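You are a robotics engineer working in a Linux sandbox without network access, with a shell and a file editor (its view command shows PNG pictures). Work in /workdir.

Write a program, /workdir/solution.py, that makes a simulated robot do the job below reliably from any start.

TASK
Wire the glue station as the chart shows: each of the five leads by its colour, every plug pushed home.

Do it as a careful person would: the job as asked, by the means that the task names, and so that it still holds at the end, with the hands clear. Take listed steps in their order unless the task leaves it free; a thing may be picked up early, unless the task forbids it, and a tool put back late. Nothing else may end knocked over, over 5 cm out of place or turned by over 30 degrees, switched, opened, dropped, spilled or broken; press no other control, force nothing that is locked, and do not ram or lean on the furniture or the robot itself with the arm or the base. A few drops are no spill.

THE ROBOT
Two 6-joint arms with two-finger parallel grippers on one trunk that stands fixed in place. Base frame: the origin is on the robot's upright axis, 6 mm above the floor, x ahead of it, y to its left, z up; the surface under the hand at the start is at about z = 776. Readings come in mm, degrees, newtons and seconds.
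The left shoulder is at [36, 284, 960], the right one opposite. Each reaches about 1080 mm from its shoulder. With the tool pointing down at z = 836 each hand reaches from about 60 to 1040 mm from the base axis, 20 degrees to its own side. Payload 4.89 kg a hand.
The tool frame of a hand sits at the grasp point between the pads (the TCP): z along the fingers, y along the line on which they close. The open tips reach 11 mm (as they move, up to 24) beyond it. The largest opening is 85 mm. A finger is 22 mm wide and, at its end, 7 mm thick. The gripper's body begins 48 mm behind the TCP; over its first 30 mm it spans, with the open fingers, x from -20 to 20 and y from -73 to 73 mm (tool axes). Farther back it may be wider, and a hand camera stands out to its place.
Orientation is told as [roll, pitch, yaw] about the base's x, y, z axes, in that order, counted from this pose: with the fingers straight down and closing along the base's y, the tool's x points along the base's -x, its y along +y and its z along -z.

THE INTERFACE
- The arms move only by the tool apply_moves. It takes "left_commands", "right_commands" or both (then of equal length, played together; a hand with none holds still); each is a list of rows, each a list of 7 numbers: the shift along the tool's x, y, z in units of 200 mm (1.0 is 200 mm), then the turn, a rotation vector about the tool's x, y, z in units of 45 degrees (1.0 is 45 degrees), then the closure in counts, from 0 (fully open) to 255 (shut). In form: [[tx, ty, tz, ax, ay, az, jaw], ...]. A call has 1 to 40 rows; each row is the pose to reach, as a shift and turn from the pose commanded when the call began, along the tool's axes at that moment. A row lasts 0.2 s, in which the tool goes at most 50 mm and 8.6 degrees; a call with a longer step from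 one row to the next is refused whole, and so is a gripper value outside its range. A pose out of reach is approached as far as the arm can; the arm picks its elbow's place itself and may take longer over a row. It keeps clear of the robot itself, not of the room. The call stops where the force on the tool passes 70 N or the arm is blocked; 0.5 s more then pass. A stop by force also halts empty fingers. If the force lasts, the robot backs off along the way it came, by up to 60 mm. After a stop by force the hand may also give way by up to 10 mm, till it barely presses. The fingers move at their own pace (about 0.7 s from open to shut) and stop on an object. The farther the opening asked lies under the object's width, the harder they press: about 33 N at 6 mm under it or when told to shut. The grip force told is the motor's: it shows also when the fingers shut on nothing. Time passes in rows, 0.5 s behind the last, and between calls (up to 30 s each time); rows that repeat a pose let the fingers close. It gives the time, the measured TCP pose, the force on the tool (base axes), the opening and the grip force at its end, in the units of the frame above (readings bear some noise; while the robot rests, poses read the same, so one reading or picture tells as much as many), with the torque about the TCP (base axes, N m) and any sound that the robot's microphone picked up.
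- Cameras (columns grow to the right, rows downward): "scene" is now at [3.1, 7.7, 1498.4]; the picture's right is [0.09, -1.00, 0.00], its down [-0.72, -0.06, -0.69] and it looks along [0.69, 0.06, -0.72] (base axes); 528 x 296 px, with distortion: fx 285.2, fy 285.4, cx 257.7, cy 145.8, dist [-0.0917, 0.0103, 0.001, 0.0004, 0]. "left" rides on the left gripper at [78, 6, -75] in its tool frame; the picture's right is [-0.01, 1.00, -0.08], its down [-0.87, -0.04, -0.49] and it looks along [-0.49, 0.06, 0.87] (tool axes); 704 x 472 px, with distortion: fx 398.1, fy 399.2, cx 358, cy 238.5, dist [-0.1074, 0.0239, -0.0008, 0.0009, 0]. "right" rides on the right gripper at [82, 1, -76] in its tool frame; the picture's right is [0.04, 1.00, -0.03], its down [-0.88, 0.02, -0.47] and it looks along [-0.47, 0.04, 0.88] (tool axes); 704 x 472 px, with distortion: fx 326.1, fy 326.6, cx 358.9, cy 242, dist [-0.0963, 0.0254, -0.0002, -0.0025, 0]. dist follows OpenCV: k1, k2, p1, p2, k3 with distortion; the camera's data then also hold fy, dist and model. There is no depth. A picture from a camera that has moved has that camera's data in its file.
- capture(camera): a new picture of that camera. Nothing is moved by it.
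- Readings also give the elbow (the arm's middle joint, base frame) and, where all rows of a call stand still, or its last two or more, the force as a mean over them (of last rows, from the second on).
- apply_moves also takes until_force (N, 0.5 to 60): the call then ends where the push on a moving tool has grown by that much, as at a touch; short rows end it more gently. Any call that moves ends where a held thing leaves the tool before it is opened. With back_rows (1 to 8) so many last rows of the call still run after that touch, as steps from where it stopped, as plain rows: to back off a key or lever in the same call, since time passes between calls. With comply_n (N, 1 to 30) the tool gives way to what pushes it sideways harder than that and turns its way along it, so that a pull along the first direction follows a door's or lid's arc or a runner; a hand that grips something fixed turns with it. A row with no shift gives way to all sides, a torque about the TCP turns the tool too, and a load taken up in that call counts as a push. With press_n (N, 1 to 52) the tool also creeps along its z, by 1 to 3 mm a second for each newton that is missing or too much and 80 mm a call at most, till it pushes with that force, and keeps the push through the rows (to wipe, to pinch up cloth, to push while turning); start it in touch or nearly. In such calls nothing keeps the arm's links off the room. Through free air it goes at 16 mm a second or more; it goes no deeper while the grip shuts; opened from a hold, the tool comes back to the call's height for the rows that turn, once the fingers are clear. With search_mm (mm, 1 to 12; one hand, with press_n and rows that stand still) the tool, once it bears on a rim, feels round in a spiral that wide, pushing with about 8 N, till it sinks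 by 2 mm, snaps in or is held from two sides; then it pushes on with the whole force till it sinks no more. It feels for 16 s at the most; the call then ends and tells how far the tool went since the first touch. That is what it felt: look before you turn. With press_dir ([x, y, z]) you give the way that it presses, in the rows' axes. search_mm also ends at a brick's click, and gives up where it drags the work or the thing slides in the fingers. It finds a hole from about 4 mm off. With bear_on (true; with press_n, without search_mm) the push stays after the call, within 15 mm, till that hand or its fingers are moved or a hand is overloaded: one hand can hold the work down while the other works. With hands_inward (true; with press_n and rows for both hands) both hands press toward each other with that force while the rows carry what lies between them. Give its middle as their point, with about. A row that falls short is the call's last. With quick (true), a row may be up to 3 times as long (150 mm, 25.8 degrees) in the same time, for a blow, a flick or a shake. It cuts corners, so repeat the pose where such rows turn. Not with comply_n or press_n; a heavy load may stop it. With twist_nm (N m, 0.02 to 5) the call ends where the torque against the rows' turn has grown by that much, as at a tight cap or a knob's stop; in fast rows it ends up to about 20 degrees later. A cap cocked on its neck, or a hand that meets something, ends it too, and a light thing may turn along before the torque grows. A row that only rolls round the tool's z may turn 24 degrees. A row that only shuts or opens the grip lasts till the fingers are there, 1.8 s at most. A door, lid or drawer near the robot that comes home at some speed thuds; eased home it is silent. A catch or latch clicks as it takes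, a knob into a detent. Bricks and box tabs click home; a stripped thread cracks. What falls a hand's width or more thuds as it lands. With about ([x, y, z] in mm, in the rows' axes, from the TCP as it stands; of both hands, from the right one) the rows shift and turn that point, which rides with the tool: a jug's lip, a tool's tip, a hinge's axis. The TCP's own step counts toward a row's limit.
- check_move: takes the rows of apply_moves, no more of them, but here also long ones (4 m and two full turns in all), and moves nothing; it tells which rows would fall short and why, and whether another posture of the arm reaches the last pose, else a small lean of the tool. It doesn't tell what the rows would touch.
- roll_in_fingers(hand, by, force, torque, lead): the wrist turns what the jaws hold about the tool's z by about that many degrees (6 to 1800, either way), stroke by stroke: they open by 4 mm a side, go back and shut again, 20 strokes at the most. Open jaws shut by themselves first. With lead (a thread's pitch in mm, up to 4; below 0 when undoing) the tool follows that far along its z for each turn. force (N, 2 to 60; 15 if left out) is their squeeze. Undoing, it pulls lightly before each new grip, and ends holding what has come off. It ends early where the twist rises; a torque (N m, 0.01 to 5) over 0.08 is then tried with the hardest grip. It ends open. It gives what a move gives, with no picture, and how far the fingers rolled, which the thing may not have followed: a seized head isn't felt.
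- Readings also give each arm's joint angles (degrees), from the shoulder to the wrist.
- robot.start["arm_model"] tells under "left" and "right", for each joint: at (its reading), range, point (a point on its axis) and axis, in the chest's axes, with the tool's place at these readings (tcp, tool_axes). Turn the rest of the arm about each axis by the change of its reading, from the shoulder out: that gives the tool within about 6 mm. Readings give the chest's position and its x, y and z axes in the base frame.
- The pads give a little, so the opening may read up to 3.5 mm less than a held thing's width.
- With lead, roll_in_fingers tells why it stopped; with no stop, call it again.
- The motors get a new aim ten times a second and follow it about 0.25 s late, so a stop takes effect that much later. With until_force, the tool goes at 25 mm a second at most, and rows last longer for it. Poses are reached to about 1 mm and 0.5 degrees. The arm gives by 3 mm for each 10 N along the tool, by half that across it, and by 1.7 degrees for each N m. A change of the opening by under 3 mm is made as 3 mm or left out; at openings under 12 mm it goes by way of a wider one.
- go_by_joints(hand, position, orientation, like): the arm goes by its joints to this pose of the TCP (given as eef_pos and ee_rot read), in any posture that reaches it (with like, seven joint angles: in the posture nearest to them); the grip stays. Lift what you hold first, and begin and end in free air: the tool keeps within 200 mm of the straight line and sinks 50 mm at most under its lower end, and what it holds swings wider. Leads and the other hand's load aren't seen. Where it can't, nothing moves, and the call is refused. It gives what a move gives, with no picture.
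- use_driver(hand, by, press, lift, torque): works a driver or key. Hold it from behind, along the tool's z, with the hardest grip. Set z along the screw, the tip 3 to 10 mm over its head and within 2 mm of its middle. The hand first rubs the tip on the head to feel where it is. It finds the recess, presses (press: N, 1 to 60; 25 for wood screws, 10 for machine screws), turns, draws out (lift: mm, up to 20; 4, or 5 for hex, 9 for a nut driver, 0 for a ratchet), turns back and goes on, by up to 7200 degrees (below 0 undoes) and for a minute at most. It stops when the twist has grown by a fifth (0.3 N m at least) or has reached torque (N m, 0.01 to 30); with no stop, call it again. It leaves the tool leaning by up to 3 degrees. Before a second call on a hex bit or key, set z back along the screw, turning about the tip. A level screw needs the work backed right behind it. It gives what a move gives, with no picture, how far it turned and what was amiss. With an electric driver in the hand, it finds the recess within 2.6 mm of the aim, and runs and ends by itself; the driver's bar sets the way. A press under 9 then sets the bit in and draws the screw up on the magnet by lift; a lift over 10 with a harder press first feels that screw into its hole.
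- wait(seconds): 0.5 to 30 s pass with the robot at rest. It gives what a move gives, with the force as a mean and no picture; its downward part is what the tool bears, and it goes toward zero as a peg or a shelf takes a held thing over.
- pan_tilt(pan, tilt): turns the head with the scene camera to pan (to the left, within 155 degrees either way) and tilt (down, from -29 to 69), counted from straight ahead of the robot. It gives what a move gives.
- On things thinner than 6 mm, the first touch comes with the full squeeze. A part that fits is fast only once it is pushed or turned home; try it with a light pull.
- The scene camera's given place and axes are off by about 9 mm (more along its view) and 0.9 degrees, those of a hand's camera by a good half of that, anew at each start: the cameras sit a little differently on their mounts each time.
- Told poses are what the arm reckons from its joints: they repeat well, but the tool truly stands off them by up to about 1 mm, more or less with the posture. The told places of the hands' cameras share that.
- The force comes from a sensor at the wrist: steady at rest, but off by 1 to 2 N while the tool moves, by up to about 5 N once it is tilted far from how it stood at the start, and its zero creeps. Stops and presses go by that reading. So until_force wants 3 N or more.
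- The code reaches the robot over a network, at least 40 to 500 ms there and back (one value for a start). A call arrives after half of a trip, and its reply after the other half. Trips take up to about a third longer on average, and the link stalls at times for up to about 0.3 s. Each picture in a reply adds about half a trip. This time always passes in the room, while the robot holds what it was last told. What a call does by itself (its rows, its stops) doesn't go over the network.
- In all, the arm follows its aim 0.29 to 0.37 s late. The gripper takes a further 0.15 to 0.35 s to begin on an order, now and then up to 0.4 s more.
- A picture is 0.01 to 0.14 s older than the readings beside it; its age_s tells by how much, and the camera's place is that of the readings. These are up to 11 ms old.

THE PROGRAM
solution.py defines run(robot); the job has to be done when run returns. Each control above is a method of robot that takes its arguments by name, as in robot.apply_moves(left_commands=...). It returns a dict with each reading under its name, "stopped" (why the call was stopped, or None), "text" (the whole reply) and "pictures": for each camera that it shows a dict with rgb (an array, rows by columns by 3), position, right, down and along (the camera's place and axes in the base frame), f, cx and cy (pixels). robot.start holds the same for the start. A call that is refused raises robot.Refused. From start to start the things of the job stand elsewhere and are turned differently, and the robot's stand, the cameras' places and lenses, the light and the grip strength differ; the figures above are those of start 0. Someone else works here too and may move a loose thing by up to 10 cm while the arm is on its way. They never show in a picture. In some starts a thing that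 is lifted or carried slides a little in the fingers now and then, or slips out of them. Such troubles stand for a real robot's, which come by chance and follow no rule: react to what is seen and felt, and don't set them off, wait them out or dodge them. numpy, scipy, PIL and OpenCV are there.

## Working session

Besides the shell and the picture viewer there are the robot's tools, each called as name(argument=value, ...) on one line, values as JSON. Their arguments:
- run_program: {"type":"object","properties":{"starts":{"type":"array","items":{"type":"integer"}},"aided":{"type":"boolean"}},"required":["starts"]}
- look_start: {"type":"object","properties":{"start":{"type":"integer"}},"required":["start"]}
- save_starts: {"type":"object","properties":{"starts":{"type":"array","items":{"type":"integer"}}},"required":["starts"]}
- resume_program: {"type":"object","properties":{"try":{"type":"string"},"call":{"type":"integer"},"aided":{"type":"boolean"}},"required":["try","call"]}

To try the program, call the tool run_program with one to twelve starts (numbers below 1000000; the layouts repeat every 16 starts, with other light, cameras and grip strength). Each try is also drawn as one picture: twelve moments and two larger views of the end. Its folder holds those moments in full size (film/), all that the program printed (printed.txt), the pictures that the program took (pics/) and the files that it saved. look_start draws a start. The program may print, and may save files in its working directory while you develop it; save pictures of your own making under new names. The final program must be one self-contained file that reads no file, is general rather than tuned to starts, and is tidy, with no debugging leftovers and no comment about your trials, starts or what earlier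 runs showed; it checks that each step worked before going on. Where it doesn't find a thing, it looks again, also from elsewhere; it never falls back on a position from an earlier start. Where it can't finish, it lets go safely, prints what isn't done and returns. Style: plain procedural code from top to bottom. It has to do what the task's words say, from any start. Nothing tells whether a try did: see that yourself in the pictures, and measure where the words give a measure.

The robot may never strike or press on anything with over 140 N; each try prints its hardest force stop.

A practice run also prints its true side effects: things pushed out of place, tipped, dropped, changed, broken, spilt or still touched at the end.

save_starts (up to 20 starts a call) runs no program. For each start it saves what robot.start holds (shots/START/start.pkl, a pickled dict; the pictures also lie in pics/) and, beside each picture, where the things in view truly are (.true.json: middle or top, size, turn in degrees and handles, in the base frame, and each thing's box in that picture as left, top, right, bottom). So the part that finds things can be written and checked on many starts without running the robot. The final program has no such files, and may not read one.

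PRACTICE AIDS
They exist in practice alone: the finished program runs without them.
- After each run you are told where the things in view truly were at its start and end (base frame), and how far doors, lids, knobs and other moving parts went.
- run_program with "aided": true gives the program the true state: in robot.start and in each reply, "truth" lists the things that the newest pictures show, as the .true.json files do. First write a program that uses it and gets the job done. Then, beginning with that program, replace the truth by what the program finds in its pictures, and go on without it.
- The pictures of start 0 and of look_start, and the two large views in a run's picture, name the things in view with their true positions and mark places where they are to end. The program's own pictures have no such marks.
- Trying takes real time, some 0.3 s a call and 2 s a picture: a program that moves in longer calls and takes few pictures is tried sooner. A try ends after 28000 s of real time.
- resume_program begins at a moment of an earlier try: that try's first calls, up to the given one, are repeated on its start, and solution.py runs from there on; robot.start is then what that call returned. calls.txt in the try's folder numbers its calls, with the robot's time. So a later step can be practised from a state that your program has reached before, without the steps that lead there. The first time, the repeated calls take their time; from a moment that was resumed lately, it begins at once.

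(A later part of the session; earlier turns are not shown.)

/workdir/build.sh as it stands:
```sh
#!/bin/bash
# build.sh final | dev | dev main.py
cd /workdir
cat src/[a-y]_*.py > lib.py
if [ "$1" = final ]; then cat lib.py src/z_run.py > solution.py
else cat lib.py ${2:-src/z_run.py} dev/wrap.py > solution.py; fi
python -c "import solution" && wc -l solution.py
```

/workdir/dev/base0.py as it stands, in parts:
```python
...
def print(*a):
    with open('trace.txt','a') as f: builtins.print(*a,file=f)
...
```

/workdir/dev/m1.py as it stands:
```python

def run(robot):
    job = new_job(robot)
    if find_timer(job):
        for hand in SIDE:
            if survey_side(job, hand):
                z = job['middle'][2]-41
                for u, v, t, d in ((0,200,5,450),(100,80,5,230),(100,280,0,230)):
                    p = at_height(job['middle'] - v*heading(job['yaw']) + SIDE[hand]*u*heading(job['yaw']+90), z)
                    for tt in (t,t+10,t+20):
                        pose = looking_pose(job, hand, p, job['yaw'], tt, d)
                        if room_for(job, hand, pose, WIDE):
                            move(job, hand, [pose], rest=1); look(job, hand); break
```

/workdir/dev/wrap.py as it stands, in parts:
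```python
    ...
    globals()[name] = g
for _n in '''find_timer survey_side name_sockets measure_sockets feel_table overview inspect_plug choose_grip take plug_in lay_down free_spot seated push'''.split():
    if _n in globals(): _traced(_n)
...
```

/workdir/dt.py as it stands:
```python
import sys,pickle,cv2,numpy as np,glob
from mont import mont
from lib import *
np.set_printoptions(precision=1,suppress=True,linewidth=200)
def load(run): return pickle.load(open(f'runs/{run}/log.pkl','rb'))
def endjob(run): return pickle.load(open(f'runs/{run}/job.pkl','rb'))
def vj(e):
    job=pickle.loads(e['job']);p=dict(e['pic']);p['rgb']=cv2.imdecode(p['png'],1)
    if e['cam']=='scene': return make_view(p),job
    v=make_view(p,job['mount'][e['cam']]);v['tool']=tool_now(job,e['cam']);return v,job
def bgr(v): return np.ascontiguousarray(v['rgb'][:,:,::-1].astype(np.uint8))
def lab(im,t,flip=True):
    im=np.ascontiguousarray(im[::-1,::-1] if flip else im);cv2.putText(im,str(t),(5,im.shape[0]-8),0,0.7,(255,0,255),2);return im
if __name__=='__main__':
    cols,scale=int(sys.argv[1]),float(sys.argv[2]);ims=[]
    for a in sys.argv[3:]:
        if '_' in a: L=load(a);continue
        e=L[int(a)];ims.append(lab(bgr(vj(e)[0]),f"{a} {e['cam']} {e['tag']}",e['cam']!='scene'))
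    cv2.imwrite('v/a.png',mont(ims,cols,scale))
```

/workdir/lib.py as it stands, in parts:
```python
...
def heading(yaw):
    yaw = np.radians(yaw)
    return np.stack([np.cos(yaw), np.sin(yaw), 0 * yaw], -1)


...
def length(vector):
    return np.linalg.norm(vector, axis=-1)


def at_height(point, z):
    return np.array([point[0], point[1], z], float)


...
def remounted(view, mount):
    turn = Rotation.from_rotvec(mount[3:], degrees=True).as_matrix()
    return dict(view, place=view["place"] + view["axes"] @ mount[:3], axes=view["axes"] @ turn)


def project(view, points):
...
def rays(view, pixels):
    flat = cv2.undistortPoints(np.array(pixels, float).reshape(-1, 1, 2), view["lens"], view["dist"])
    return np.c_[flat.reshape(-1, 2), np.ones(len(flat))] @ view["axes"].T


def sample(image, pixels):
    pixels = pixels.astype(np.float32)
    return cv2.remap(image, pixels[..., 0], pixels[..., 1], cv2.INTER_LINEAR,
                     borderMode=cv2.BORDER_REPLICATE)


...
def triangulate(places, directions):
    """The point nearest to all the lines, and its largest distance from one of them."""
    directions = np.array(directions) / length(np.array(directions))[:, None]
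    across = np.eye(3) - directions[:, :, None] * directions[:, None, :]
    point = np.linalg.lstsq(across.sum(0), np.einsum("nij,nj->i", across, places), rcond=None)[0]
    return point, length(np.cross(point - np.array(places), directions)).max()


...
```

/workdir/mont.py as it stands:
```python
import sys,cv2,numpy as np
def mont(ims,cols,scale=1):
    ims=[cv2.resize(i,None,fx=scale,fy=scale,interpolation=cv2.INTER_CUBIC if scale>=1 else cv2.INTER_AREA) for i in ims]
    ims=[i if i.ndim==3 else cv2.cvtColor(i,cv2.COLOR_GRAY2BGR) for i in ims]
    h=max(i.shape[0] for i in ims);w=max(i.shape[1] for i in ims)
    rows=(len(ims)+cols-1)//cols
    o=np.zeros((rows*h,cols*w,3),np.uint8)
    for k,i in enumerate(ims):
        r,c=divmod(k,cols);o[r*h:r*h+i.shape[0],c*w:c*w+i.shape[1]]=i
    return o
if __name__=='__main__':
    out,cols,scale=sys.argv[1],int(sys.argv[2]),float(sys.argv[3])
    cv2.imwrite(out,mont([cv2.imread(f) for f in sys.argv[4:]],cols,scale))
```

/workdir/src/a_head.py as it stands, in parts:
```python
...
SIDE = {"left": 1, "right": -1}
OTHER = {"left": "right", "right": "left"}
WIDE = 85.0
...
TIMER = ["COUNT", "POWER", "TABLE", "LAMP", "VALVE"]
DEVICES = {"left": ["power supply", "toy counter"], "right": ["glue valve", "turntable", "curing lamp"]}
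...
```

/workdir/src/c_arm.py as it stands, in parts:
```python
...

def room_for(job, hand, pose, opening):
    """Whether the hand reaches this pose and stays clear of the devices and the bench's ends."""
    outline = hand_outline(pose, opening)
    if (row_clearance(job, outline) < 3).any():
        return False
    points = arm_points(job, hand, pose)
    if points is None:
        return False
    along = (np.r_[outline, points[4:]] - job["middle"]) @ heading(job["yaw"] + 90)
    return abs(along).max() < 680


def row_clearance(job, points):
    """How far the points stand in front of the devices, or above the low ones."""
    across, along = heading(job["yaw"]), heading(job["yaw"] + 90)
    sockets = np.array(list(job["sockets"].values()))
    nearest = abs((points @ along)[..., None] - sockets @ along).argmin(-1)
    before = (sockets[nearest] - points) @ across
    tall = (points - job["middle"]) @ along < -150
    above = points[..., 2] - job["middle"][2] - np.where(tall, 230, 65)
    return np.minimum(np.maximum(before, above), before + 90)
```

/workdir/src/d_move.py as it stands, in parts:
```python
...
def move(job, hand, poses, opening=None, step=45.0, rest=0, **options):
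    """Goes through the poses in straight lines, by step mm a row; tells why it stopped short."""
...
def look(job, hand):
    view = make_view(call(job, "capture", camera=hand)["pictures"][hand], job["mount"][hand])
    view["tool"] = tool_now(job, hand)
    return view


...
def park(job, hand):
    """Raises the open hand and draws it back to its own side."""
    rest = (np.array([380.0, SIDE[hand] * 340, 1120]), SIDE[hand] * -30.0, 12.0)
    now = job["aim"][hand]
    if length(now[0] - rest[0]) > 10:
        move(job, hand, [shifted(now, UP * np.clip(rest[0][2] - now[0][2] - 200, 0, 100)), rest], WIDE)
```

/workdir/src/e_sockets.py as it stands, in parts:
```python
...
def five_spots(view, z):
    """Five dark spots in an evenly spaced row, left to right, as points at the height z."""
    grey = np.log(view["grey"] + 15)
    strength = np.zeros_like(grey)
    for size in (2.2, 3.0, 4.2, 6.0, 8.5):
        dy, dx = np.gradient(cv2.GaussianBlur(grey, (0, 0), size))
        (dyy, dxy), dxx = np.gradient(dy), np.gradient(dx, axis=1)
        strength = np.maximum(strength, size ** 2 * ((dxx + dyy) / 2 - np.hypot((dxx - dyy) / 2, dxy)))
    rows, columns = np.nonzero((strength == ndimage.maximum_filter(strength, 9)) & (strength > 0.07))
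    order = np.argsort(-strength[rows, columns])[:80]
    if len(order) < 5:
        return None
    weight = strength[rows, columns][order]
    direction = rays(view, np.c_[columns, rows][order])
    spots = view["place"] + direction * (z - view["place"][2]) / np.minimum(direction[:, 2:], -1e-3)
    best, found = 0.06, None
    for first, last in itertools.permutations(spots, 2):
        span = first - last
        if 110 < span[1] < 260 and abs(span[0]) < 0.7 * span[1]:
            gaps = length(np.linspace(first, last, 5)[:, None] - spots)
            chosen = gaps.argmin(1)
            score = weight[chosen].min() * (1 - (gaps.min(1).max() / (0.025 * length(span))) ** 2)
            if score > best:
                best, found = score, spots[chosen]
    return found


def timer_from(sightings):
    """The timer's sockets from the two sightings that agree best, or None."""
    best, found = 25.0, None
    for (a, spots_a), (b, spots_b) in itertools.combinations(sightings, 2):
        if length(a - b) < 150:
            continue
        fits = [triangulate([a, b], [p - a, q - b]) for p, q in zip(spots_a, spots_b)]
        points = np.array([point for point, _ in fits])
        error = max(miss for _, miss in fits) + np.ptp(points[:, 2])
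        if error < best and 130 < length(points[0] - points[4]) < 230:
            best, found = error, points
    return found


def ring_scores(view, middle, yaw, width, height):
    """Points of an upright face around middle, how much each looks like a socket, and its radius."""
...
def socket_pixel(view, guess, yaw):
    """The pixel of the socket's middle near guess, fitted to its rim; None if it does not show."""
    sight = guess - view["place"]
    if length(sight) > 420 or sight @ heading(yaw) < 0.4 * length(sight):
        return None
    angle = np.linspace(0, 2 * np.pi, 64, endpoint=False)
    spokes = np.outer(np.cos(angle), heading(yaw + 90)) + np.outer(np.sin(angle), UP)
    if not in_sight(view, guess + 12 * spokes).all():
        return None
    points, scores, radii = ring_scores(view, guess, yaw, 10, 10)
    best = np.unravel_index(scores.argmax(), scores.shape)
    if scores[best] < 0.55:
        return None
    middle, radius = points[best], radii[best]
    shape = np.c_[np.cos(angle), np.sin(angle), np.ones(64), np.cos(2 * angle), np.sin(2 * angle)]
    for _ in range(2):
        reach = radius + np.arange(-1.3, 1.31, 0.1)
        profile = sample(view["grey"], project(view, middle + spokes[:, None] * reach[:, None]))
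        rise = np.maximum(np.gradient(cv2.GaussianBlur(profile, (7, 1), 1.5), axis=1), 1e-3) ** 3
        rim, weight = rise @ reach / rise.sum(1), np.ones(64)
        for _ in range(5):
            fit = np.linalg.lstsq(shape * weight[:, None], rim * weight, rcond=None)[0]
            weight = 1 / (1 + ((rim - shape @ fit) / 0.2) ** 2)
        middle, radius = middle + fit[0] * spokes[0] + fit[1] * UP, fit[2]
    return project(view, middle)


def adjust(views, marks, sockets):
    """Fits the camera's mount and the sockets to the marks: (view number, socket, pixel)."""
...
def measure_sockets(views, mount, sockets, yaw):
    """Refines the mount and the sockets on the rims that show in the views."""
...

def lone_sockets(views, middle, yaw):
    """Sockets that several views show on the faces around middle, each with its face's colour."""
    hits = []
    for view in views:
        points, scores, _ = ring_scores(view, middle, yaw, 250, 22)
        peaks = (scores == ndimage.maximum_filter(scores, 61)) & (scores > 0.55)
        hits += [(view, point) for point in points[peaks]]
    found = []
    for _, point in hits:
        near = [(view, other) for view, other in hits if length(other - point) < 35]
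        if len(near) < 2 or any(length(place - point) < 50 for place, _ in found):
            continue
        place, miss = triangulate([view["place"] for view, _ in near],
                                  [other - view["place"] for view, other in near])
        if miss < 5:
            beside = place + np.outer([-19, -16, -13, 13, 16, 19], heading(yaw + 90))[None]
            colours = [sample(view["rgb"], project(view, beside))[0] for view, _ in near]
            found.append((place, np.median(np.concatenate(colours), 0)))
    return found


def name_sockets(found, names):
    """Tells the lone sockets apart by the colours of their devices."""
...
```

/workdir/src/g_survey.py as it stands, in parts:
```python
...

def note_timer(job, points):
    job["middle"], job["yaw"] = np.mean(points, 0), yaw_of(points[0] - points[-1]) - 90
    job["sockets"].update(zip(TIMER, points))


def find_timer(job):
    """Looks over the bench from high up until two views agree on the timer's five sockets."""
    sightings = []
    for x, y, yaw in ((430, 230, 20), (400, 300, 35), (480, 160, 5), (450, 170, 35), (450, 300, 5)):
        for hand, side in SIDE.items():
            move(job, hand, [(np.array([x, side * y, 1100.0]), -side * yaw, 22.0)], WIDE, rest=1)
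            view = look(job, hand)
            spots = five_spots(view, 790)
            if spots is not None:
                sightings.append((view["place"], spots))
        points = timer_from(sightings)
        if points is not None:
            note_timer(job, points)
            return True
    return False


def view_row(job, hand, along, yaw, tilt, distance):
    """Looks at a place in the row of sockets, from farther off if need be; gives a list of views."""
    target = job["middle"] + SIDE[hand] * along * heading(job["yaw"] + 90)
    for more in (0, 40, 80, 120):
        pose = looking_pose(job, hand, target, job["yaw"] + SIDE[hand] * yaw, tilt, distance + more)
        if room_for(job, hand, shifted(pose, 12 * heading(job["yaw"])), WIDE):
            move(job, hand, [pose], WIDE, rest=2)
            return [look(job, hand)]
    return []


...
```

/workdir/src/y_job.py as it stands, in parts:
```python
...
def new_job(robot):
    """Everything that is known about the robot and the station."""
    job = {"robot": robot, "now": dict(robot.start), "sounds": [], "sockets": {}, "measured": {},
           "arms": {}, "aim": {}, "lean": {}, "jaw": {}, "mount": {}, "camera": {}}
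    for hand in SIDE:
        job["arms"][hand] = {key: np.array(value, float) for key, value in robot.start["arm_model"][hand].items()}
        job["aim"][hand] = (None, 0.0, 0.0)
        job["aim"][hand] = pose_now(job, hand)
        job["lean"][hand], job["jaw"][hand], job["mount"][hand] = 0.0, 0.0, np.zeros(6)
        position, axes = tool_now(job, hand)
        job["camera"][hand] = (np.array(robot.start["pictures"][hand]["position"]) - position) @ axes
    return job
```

View /workdir/v/a.png

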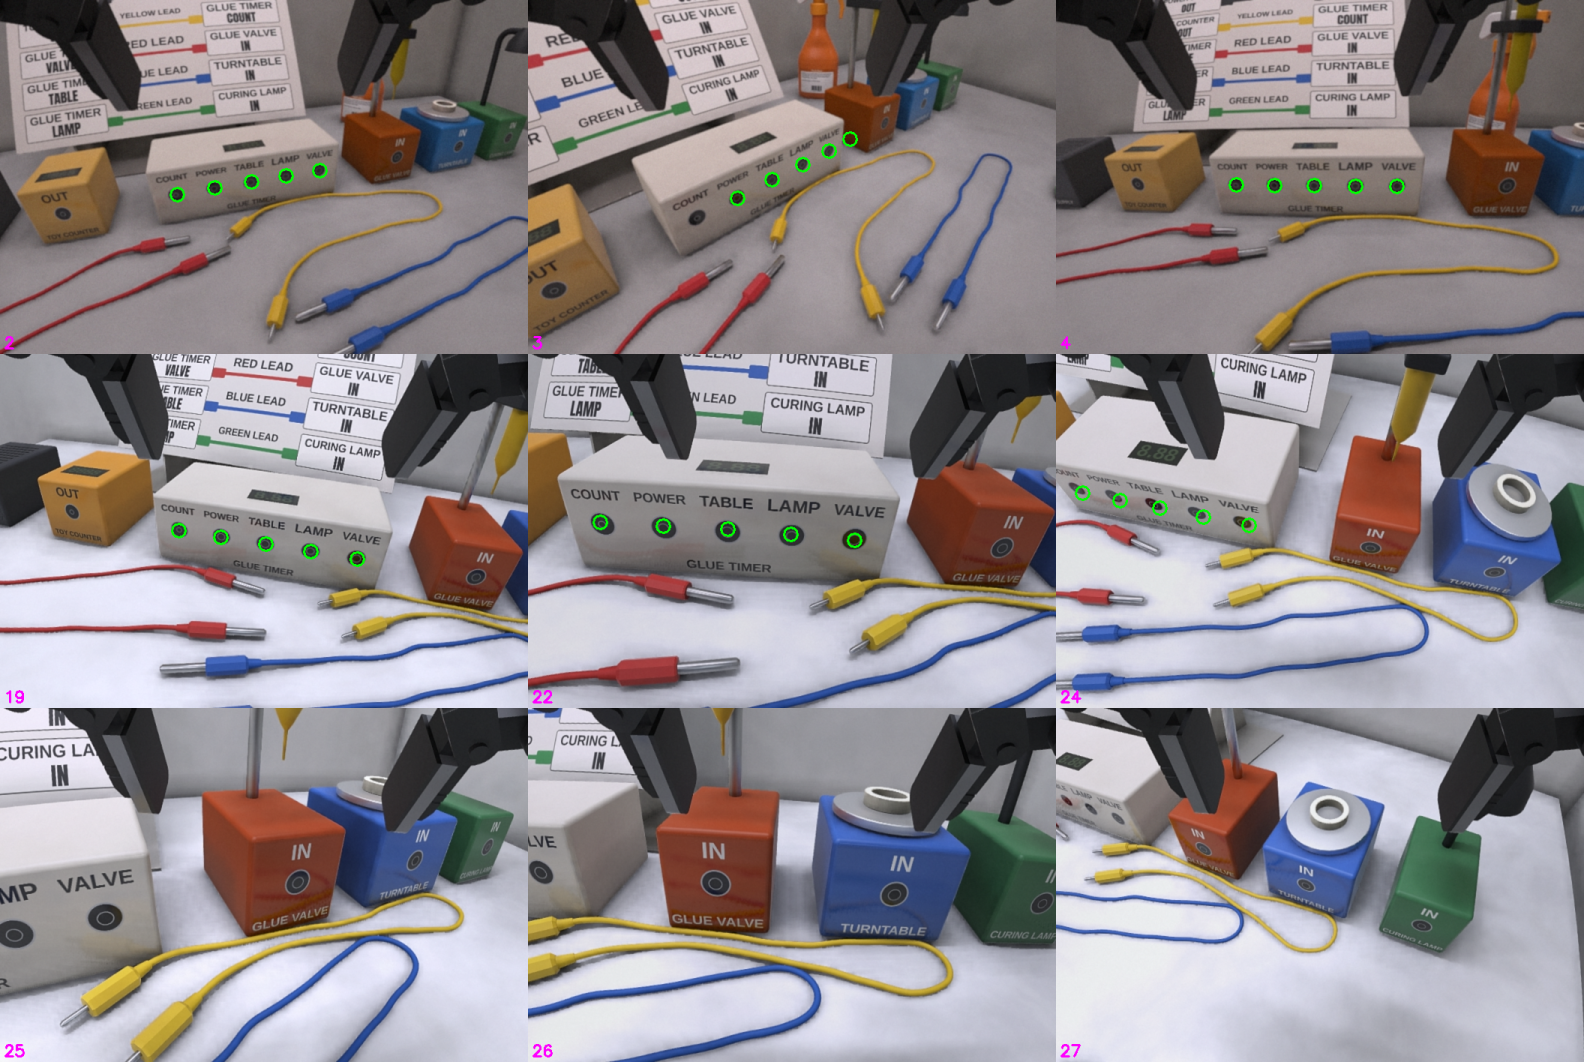

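```bash
cd /workdir; python - <<'E'
from dt import *
L=load('007_start2');m=np.array([0.1,4.8,-2.8,.2,.2,-.6])
V={i:remounted(vj(L[i])[0],m) for i in range(19,31)}
mid=np.array([789.8,-166,742.4]);yaw=-6
def rel(p): return np.array([(p-mid)@heading(yaw),(p-mid)@heading(yaw+90),p[2]-mid[2]])
o=[(25,285,50),(26,196,46),(24,338,106)]
p,e=triangulate([V[i]['place'] for i,_,_ in o],[rays(V[i],[703-x/.75,471-y/.75])[0] for i,x,y in o]);print('needle',rel(p),e)
for i,v in V.items():
    pts,sc,r=ring_scores(v,np.array([789.8,-168,734.4])-390*heading(-6.9+90),-6.9,250,22)
    pk=(sc==ndimage.maximum_filter(sc,61))&(sc>.4);print(i,[(rel(p),round(float(s),2)) for p,s in zip(pts[pk],sc[pk])])
L=load('007_start0')
ims=[lab(bgr(vj(L[i])[0]),i) for i in (1,17,18,19,26,28)]
cv2.imwrite('v/a.png',mont(ims,3,.75))
E
```

```text
needle [  32.1 -196.6   69.5] 0.3858274596420916
19 [(array([  -2.7, -186. ,  -27. ]), 0.42), (array([  -2.3, -164.5,  -26.5]), 0.51), (array([  -3.2, -218. ,  -16. ]), 0.51), (array([  -3.5, -239. ,  -12. ]), 0.4), (array([  -2.8, -193.5,    2. ]), 0.91)]
20 [(array([  -2.7, -189.5,  -29.5]), 0.47), (array([  -2.4, -168.5,  -25.5]), 0.52), (array([  -2.8, -194. ,    2. ]), 0.91)]
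21 [(array([  -4., -270.,  -30.]), 0.44), (array([  -2.7, -185.5,  -28. ]), 0.44), (array([  -2.2, -157. ,  -27.5]), 0.41), (array([  -3.1, -212.5,  -25. ]), 0.53), (array([  -2.8, -192.5,    1. ]), 0.9)]
22 [(array([  -2.3, -164. ,  -27. ]), 0.46), (array([  -2.8, -191. ,  -17. ]), 0.43), (array([  -3.1, -215. ,  -15.5]), 0.5), (array([  -2.8, -193. ,    1.5]), 0.9)]
23 [(array([  -4., -270.,  -30.]), 0.5), (array([  -3.3, -223.5,  -29.5]), 0.44), (array([  -2.8, -191.5,  -29.5]), 0.5), (array([  -4.4, -292.5,  -28. ]), 0.44), (array([  -5. , -335.4,  -27. ]), 0.42), (array([  -2.5, -174.5,  -24.5]), 0.59), (array([  -2.8, -196.5,    2. ]), 0.9), (array([  -4.5, -304. ,    3.5]), 0.91)]
24 [(array([  -4.8, -321.4,  -30. ]), 0.45), (array([  -4.1, -274. ,  -28.5]), 0.5), (array([  -2.8, -190.5,  -28. ]), 0.55), (array([  -6. , -394.4,  -27. ]), 0.44), (array([  -4.3, -290. ,  -26. ]), 0.48), (array([  -2.4, -171. ,  -25.5]), 0.48), (array([  -3.2, -221. ,  -22. ]), 0.52), (array([  -5.6, -370.4,  -16.5]), 0.46), (array([  -2.8, -195. ,    4. ]), 0.88), (array([  -4.5, -301. ,    6. ]), 0.85)]
25 [(array([  -6.4, -424.4,  -30. ]), 0.52), (array([  -5.9, -391.4,  -29.5]), 0.4), (array([  -4. , -272. ,  -29.5]), 0.41), (array([  -2.4, -166. ,  -26.5]), 0.55), (array([  -2.7, -190. ,  -25.5]), 0.45), (array([  -4.6, -308.5,  -25. ]), 0.41), (array([  -5.5, -366.4,  -24.5]), 0.44), (array([  -3.2, -218. ,  -15. ]), 0.52), (array([  -5.2, -345.9,  -11.5]), 0.45), (array([  -2.8, -194. ,    1.5]), 0.9), (array([  -4.5, -299.5,    2.5]), 0.88)]
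26 [(array([  -6.5, -430.4,  -30. ]), 0.43), (array([  -4. , -268.5,  -29. ]), 0.52), (array([  -5. , -336.4,  -28. ]), 0.48), (array([  -2.9, -200.5,  -27.5]), 0.48), (array([  -2.5, -172. ,  -27.5]), 0.61), (array([  -5.6, -373.9,  -26.5]), 0.43), (array([  -3.2, -220. ,  -25. ]), 0.49), (array([  -2.8, -196.5,    1. ]), 0.91), (array([  -4.5, -303.5,    2. ]), 0.92), (array([  -6.2, -408.9,    3. ]), 0.87)]
27 [(array([  -4.8, -319.9,  -30. ]), 0.44), (array([  -2.8, -193. ,  -29. ]), 0.53), (array([  -2.5, -175.5,  -28.5]), 0.51), (array([  -6. , -397.4,  -27. ]), 0.45), (array([  -4.4, -295.5,  -27. ]), 0.48), (array([  -6.7, -439.4,  -26. ]), 0.45), (array([  -4. , -273. ,  -22.5]), 0.57), (array([  -3.4, -233.5,  -22.5]), 0.51), (array([  -5.1, -342.4,  -20. ]), 0.54), (array([  -2.5, -175.5,    3. ]), 0.44), (array([  -2.9, -198.5,    4. ]), 0.83), (array([  -4.6, -307. ,    6. ]), 0.87), (array([  -6.3, -413.4,    8.5]), 0.87)]
28 [(array([  -5.8, -384.9,  -30. ]), 0.48), (array([  -5.1, -340.4,  -29. ]), 0.47), (array([  -3. , -208.5,  -29. ]), 0.43), (array([  -2.5, -173. ,  -28. ]), 0.46), (array([  -6.6, -434.9,  -27.5]), 0.46), (array([  -4.1, -273.5,  -26.5]), 0.49), (array([  -3.4, -234. ,  -26. ]), 0.45), (array([  -2.9, -197. ,    0.5]), 0.91), (array([  -4.6, -306. ,    1. ]), 0.91), (array([  -6.2, -412.9,    2. ]), 0.92)]
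29 [(array([  -6.7, -444.9,  -30. ]), 0.49), (array([  -5.2, -345.4,  -30. ]), 0.46), (array([  -5.8, -387.4,  -29.5]), 0.48), (array([  -3.1, -214.5,  -29. ]), 0.41), (array([  -4.1, -273.5,  -28.5]), 0.57), (array([  -3.5, -235. ,  -26. ]), 0.44), (array([  -4.6, -307.5,    2. ]), 0.91), (array([  -6.3, -414.4,    3. ]), 0.91)]
30 [(array([  -4. , -270.5,  -30. ]), 0.54), (array([  -3.3, -223.5,  -29.5]), 0.48), (array([  -2.8, -192. ,  -29.5]), 0.48), (array([  -6.6, -432.4,  -29. ]), 0.5), (array([  -6. , -398.9,  -28.5]), 0.43), (array([  -5.1, -337.9,  -28.5]), 0.46), (array([  -4.4, -293. ,  -28. ]), 0.41), (array([  -5.6, -374.4,  -24. ]), 0.41), (array([  -2.9, -197. ,    2. ]), 0.65), (array([  -4.5, -304. ,    3.5]), 0.92), (array([  -6.2, -409.4,    5. ]), 0.88)]
```

View /workdir/v/a.png

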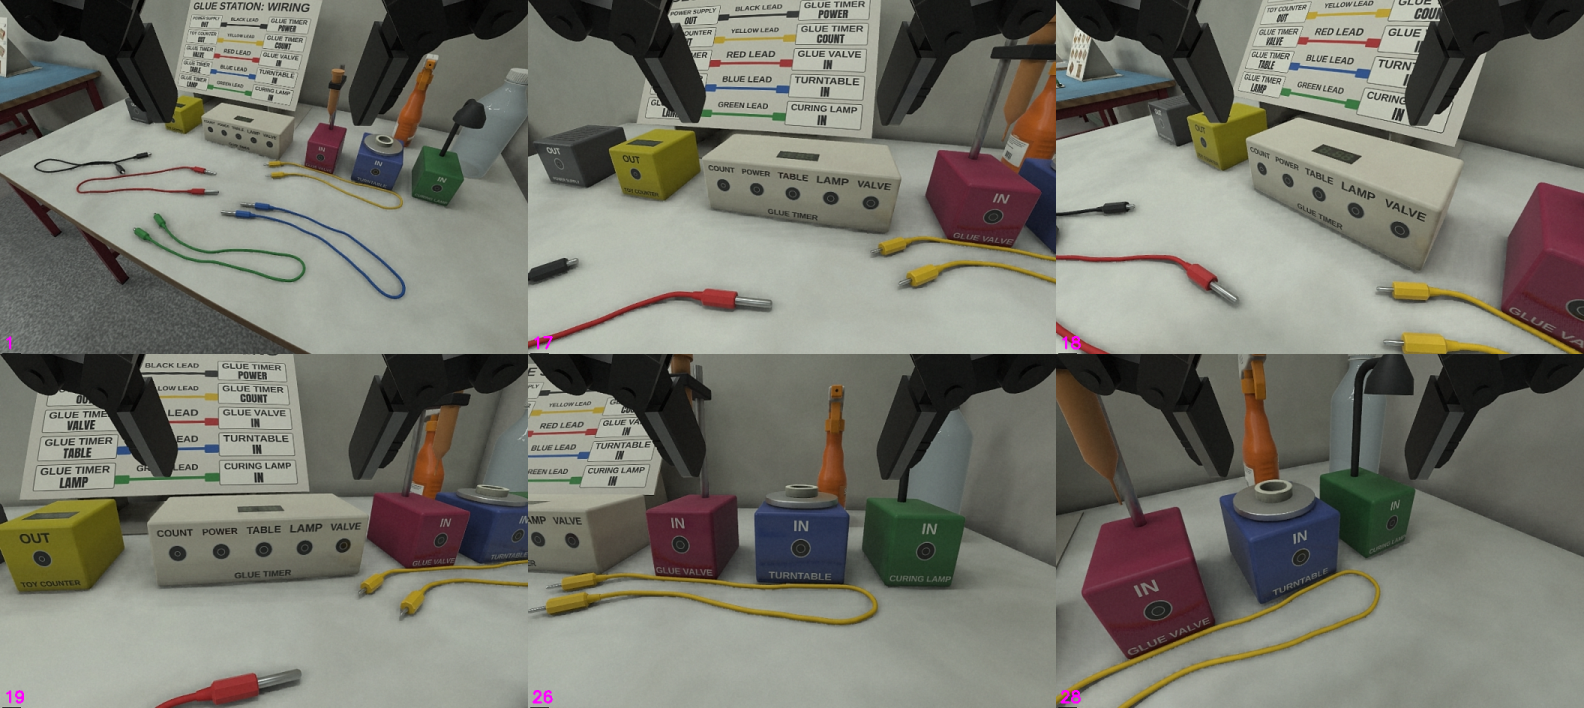

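```bash
cd /workdir; cat > ed.py <<'E'
import re,glob
def sub(old,new,count=1):
    hit=[f for f in glob.glob('src/*.py') if old in open(f).read()]
    assert len(hit)==1,(hit,old)
    s=open(hit[0]).read();assert s.count(old)==count,(s.count(old),old);open(hit[0],'w').write(s.replace(old,new))
def fn(name,new):
    """replace the whole top-level function"""
    pat=re.compile(r'^def '+name+r'\(.*?\n(?=\n*(?:^\S|\Z))',re.S|re.M)
    hit=[f for f in glob.glob('src/*.py') if pat.search(open(f).read())]
    assert len(hit)==1,(hit,name)
    s=open(hit[0]).read();s=pat.sub(lambda m:new.strip('\n')+'\n' if new.strip() else '',s,1)
    open(hit[0],'w').write(re.sub(r'\n{4,}','\n\n\n',s))
E
python - <<'E'
from ed import *
fn('row_clearance','''
def row_clearance(job, points):
    """How far the points stand in front of the devices, or above the low ones."""
    before, along = row_place(job, points)
    above = points[..., 2] - job["middle"][2] - np.where(along < -140, 240, 65)
    return np.minimum(np.maximum(before, above), before + 90)
''')
sub('''def room_for(''','''def row_place(job, points):
    """How far the points lie before the devices' fronts, and to the left of the timer's middle."""
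    offset = points - job["middle"]
    return -offset @ heading(job["yaw"]), offset @ heading(job["yaw"] + 90)


def row_point(job, before, along, z):
    return at_height(job["middle"] - before * heading(job["yaw"]) + along * heading(job["yaw"] + 90), z)


def room_for(''')
sub('''    along = (np.r_[outline, points[4:]] - job["middle"]) @ heading(job["yaw"] + 90)
    return abs(along).max() < 680
''','''    return abs(row_place(job, np.r_[outline, points[4:]])[1]).max() < 680
''')
sub('''    best, found = 0.06, None
''','''    angle = np.linspace(0, 2 * np.pi, 16, endpoint=False)
    around = spots[:, None] + 15 * np.c_[0 * angle, np.cos(angle), np.sin(angle)]
    smooth = cv2.GaussianBlur(grey, (0, 0), 1.0)
    contrast = np.sort(sample(smooth, project(view, around)), 1)[:, 2] - smooth[rows, columns][order]
    weight = np.clip(contrast, 0, weight)
    best, found = 0.05, None
''')
fn('timer_from','''
def timer_from(sightings):
    """The timer's sockets from the three sightings that agree best, or None."""
    best, found = 28.0, None
    for three in itertools.combinations(sightings, 3):
        places, spots = (np.array(part) for part in zip(*three))
        fits = [triangulate(places, spots[:, number] - places) for number in range(5)]
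        points = np.array([point for point, _ in fits])
        error = max(miss for _, miss in fits) + np.ptp(points[:, 2])
        if error < best and np.ptp(places[:, 1]) > 300 and 130 < length(points[0] - points[4]) < 230:
            best, found = error, points
    return found
''')
fn('lone_sockets','''
def rings(view, middle, yaw, width, height):
    """The sockets that a view shows on the upright faces around middle, left to right."""
    points, scores, _ = ring_scores(view, middle, yaw, width, height)
    peaks = points[(scores == ndimage.maximum_filter(scores, (161, 61))) & (scores > 0.68)]
    return peaks[np.argsort(-peaks[:, 1])]


def timer_rings(view, middle, yaw):
    """The five evenly spaced sockets near middle, or None."""
    found = rings(view, middle, yaw, 160, 40)
    for first in range(len(found) - 4):
        five = found[first:first + 5]
        if length(five - np.linspace(five[0], five[4], 5)).max() < 4:
            return five
    return None


def lone_sockets(views, middle, yaw):
    """Sockets that several views show on the faces around middle, each with its face's colour."""
    hits = [(view, point) for view in views for point in rings(view, middle, yaw, 250, 10)]
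    found = []
    for _, point in hits:
        near = [(view, other) for view, other in hits if length(other - point) < 8]
        if len(near) > 1 and all(length(place - point) > 50 for place, _ in found):
            beside = np.outer([-19, -16, -13, 13, 16, 19], heading(yaw + 90))[None]
            colours = [sample(view["rgb"], project(view, other + beside))[0] for view, other in near]
            found.append((np.median([other for _, other in near], 0), np.median(np.concatenate(colours), 0)))
    return found
''')
fn('find_timer','''
def find_timer(job):
    """Looks over the bench from high up until three views agree on the timer's five sockets."""
    sightings = []
    for x, y, yaw in ((430, 260, 20), (520, 170, 8), (500, 200, 28), (420, 300, 35), (500, 280, 10),
                      (540, 160, -8), (540, 240, 20)):
        for hand, side in SIDE.items():
            move(job, hand, [(np.array([x, side * y, 1090.0]), -side * yaw, 22.0)], WIDE, rest=1)
            view = look(job, hand)
            spots = five_spots(view, 790)
            if spots is not None:
                sightings.append((view["place"], spots))
        points = timer_from(sightings)
        if points is not None:
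            note_row(job, dict(zip(TIMER, points)))
            return True
    return False
''')
fn('note_timer','''
def note_row(job, sockets):
    """Takes the row's middle and the way that it faces from the sockets."""
    x, y, _ = np.array(list(sockets.values())).T
    job["middle"] = np.mean([sockets[name] for name in TIMER], 0)
    job["yaw"] = -float(np.degrees(np.arctan(np.polyfit(y, x, 1)[0])))


def believable(job, mount, sockets, names):
    """Whether a fit found these sockets level, where the row was seen, with the camera on its mount."""
    return (all(name in sockets for name in names) and length(mount[:3]) < 35 and length(mount[3:]) < 4
            and np.ptp([sockets[name][2] for name in names]) < 8
            and length(sockets[TIMER[2]] - job["middle"]) < 60)
''')
fn('survey_side','''
def survey_side(job, hand, back):
    """Calibrates one hand's camera and measures the timer and the devices on that side."""
    park(job, OTHER[hand])
    job["mount"][hand] = np.zeros(6)
    views, marks = [], []
    for yaw, tilt, distance in ((-10, 35, 290), (-35, 28, 270), (10, 38, 270), (-20, 40, 300), (0, 25, 300)):
        for view in view_row(job, hand, 0, yaw, tilt, distance + back) if len(views) < 3 else []:
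            five = timer_rings(view, job["middle"], job["yaw"])
            if five is not None:
                marks += [(len(views), name, pixel) for name, pixel in zip(TIMER, project(view, five))]
                views.append(view)
                sockets = dict(zip(TIMER, five))
    if len(views) < 2:
        return False
    mount, sockets = measure_sockets(views, *adjust(views, marks, sockets), job["yaw"])
    if not believable(job, mount, sockets, TIMER):
        return False
    note_row(job, sockets)
    for along, yaw, tilt, distance in ((40, 0, 35, 170), (150, -35, 30, 200), (150, -10, 10, 200),
                                       (170, 25, 35, 200), (240, 0, 35, 160), (320, -20, 10, 210),
                                       (330, 0, 42, 250), (390, 0, 35, 170), (360, 35, 30, 200)):
        views += view_row(job, hand, along, yaw, tilt, distance + back)
    mount, sockets = measure_sockets(views, mount, sockets, job["yaw"])
    if not believable(job, mount, sockets, TIMER):
        return False
    note_row(job, sockets)
    side = row_point(job, 0, SIDE[hand] * 390, job["middle"][2])
    found = lone_sockets([remounted(view, mount) for view in views], side, job["yaw"])
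    sockets.update(name_sockets(found, DEVICES[hand]))
    mount, sockets = measure_sockets(views, mount, sockets, job["yaw"])
    if not believable(job, mount, sockets, TIMER + DEVICES[hand]):
        return False
    note_row(job, sockets)
    job["mount"][hand] = mount
    job["sockets"][hand].update(sockets)
    job["sockets"][OTHER[hand]] = {**sockets, **job["sockets"][OTHER[hand]]}
    return True
''')
sub('''    target = job["middle"] + SIDE[hand] * along * heading(job["yaw"] + 90)
''','''    target = row_point(job, 0, SIDE[hand] * along, job["middle"][2])
''')
sub('''"sockets": {}, "measured": {},''','''"sockets": {hand: {} for hand in SIDE},''')
sub("if scores[best] < 0.55:","if scores[best] < 0.65:")
E
sed -i 's/survey_side(job, hand)/survey_side(job, hand, 0)/' dev/m1.py; sed -i 's/name_sockets measure_sockets //' dev/wrap.py; bash build.sh dev dev/m1.py
```

```text
589 solution.py
```

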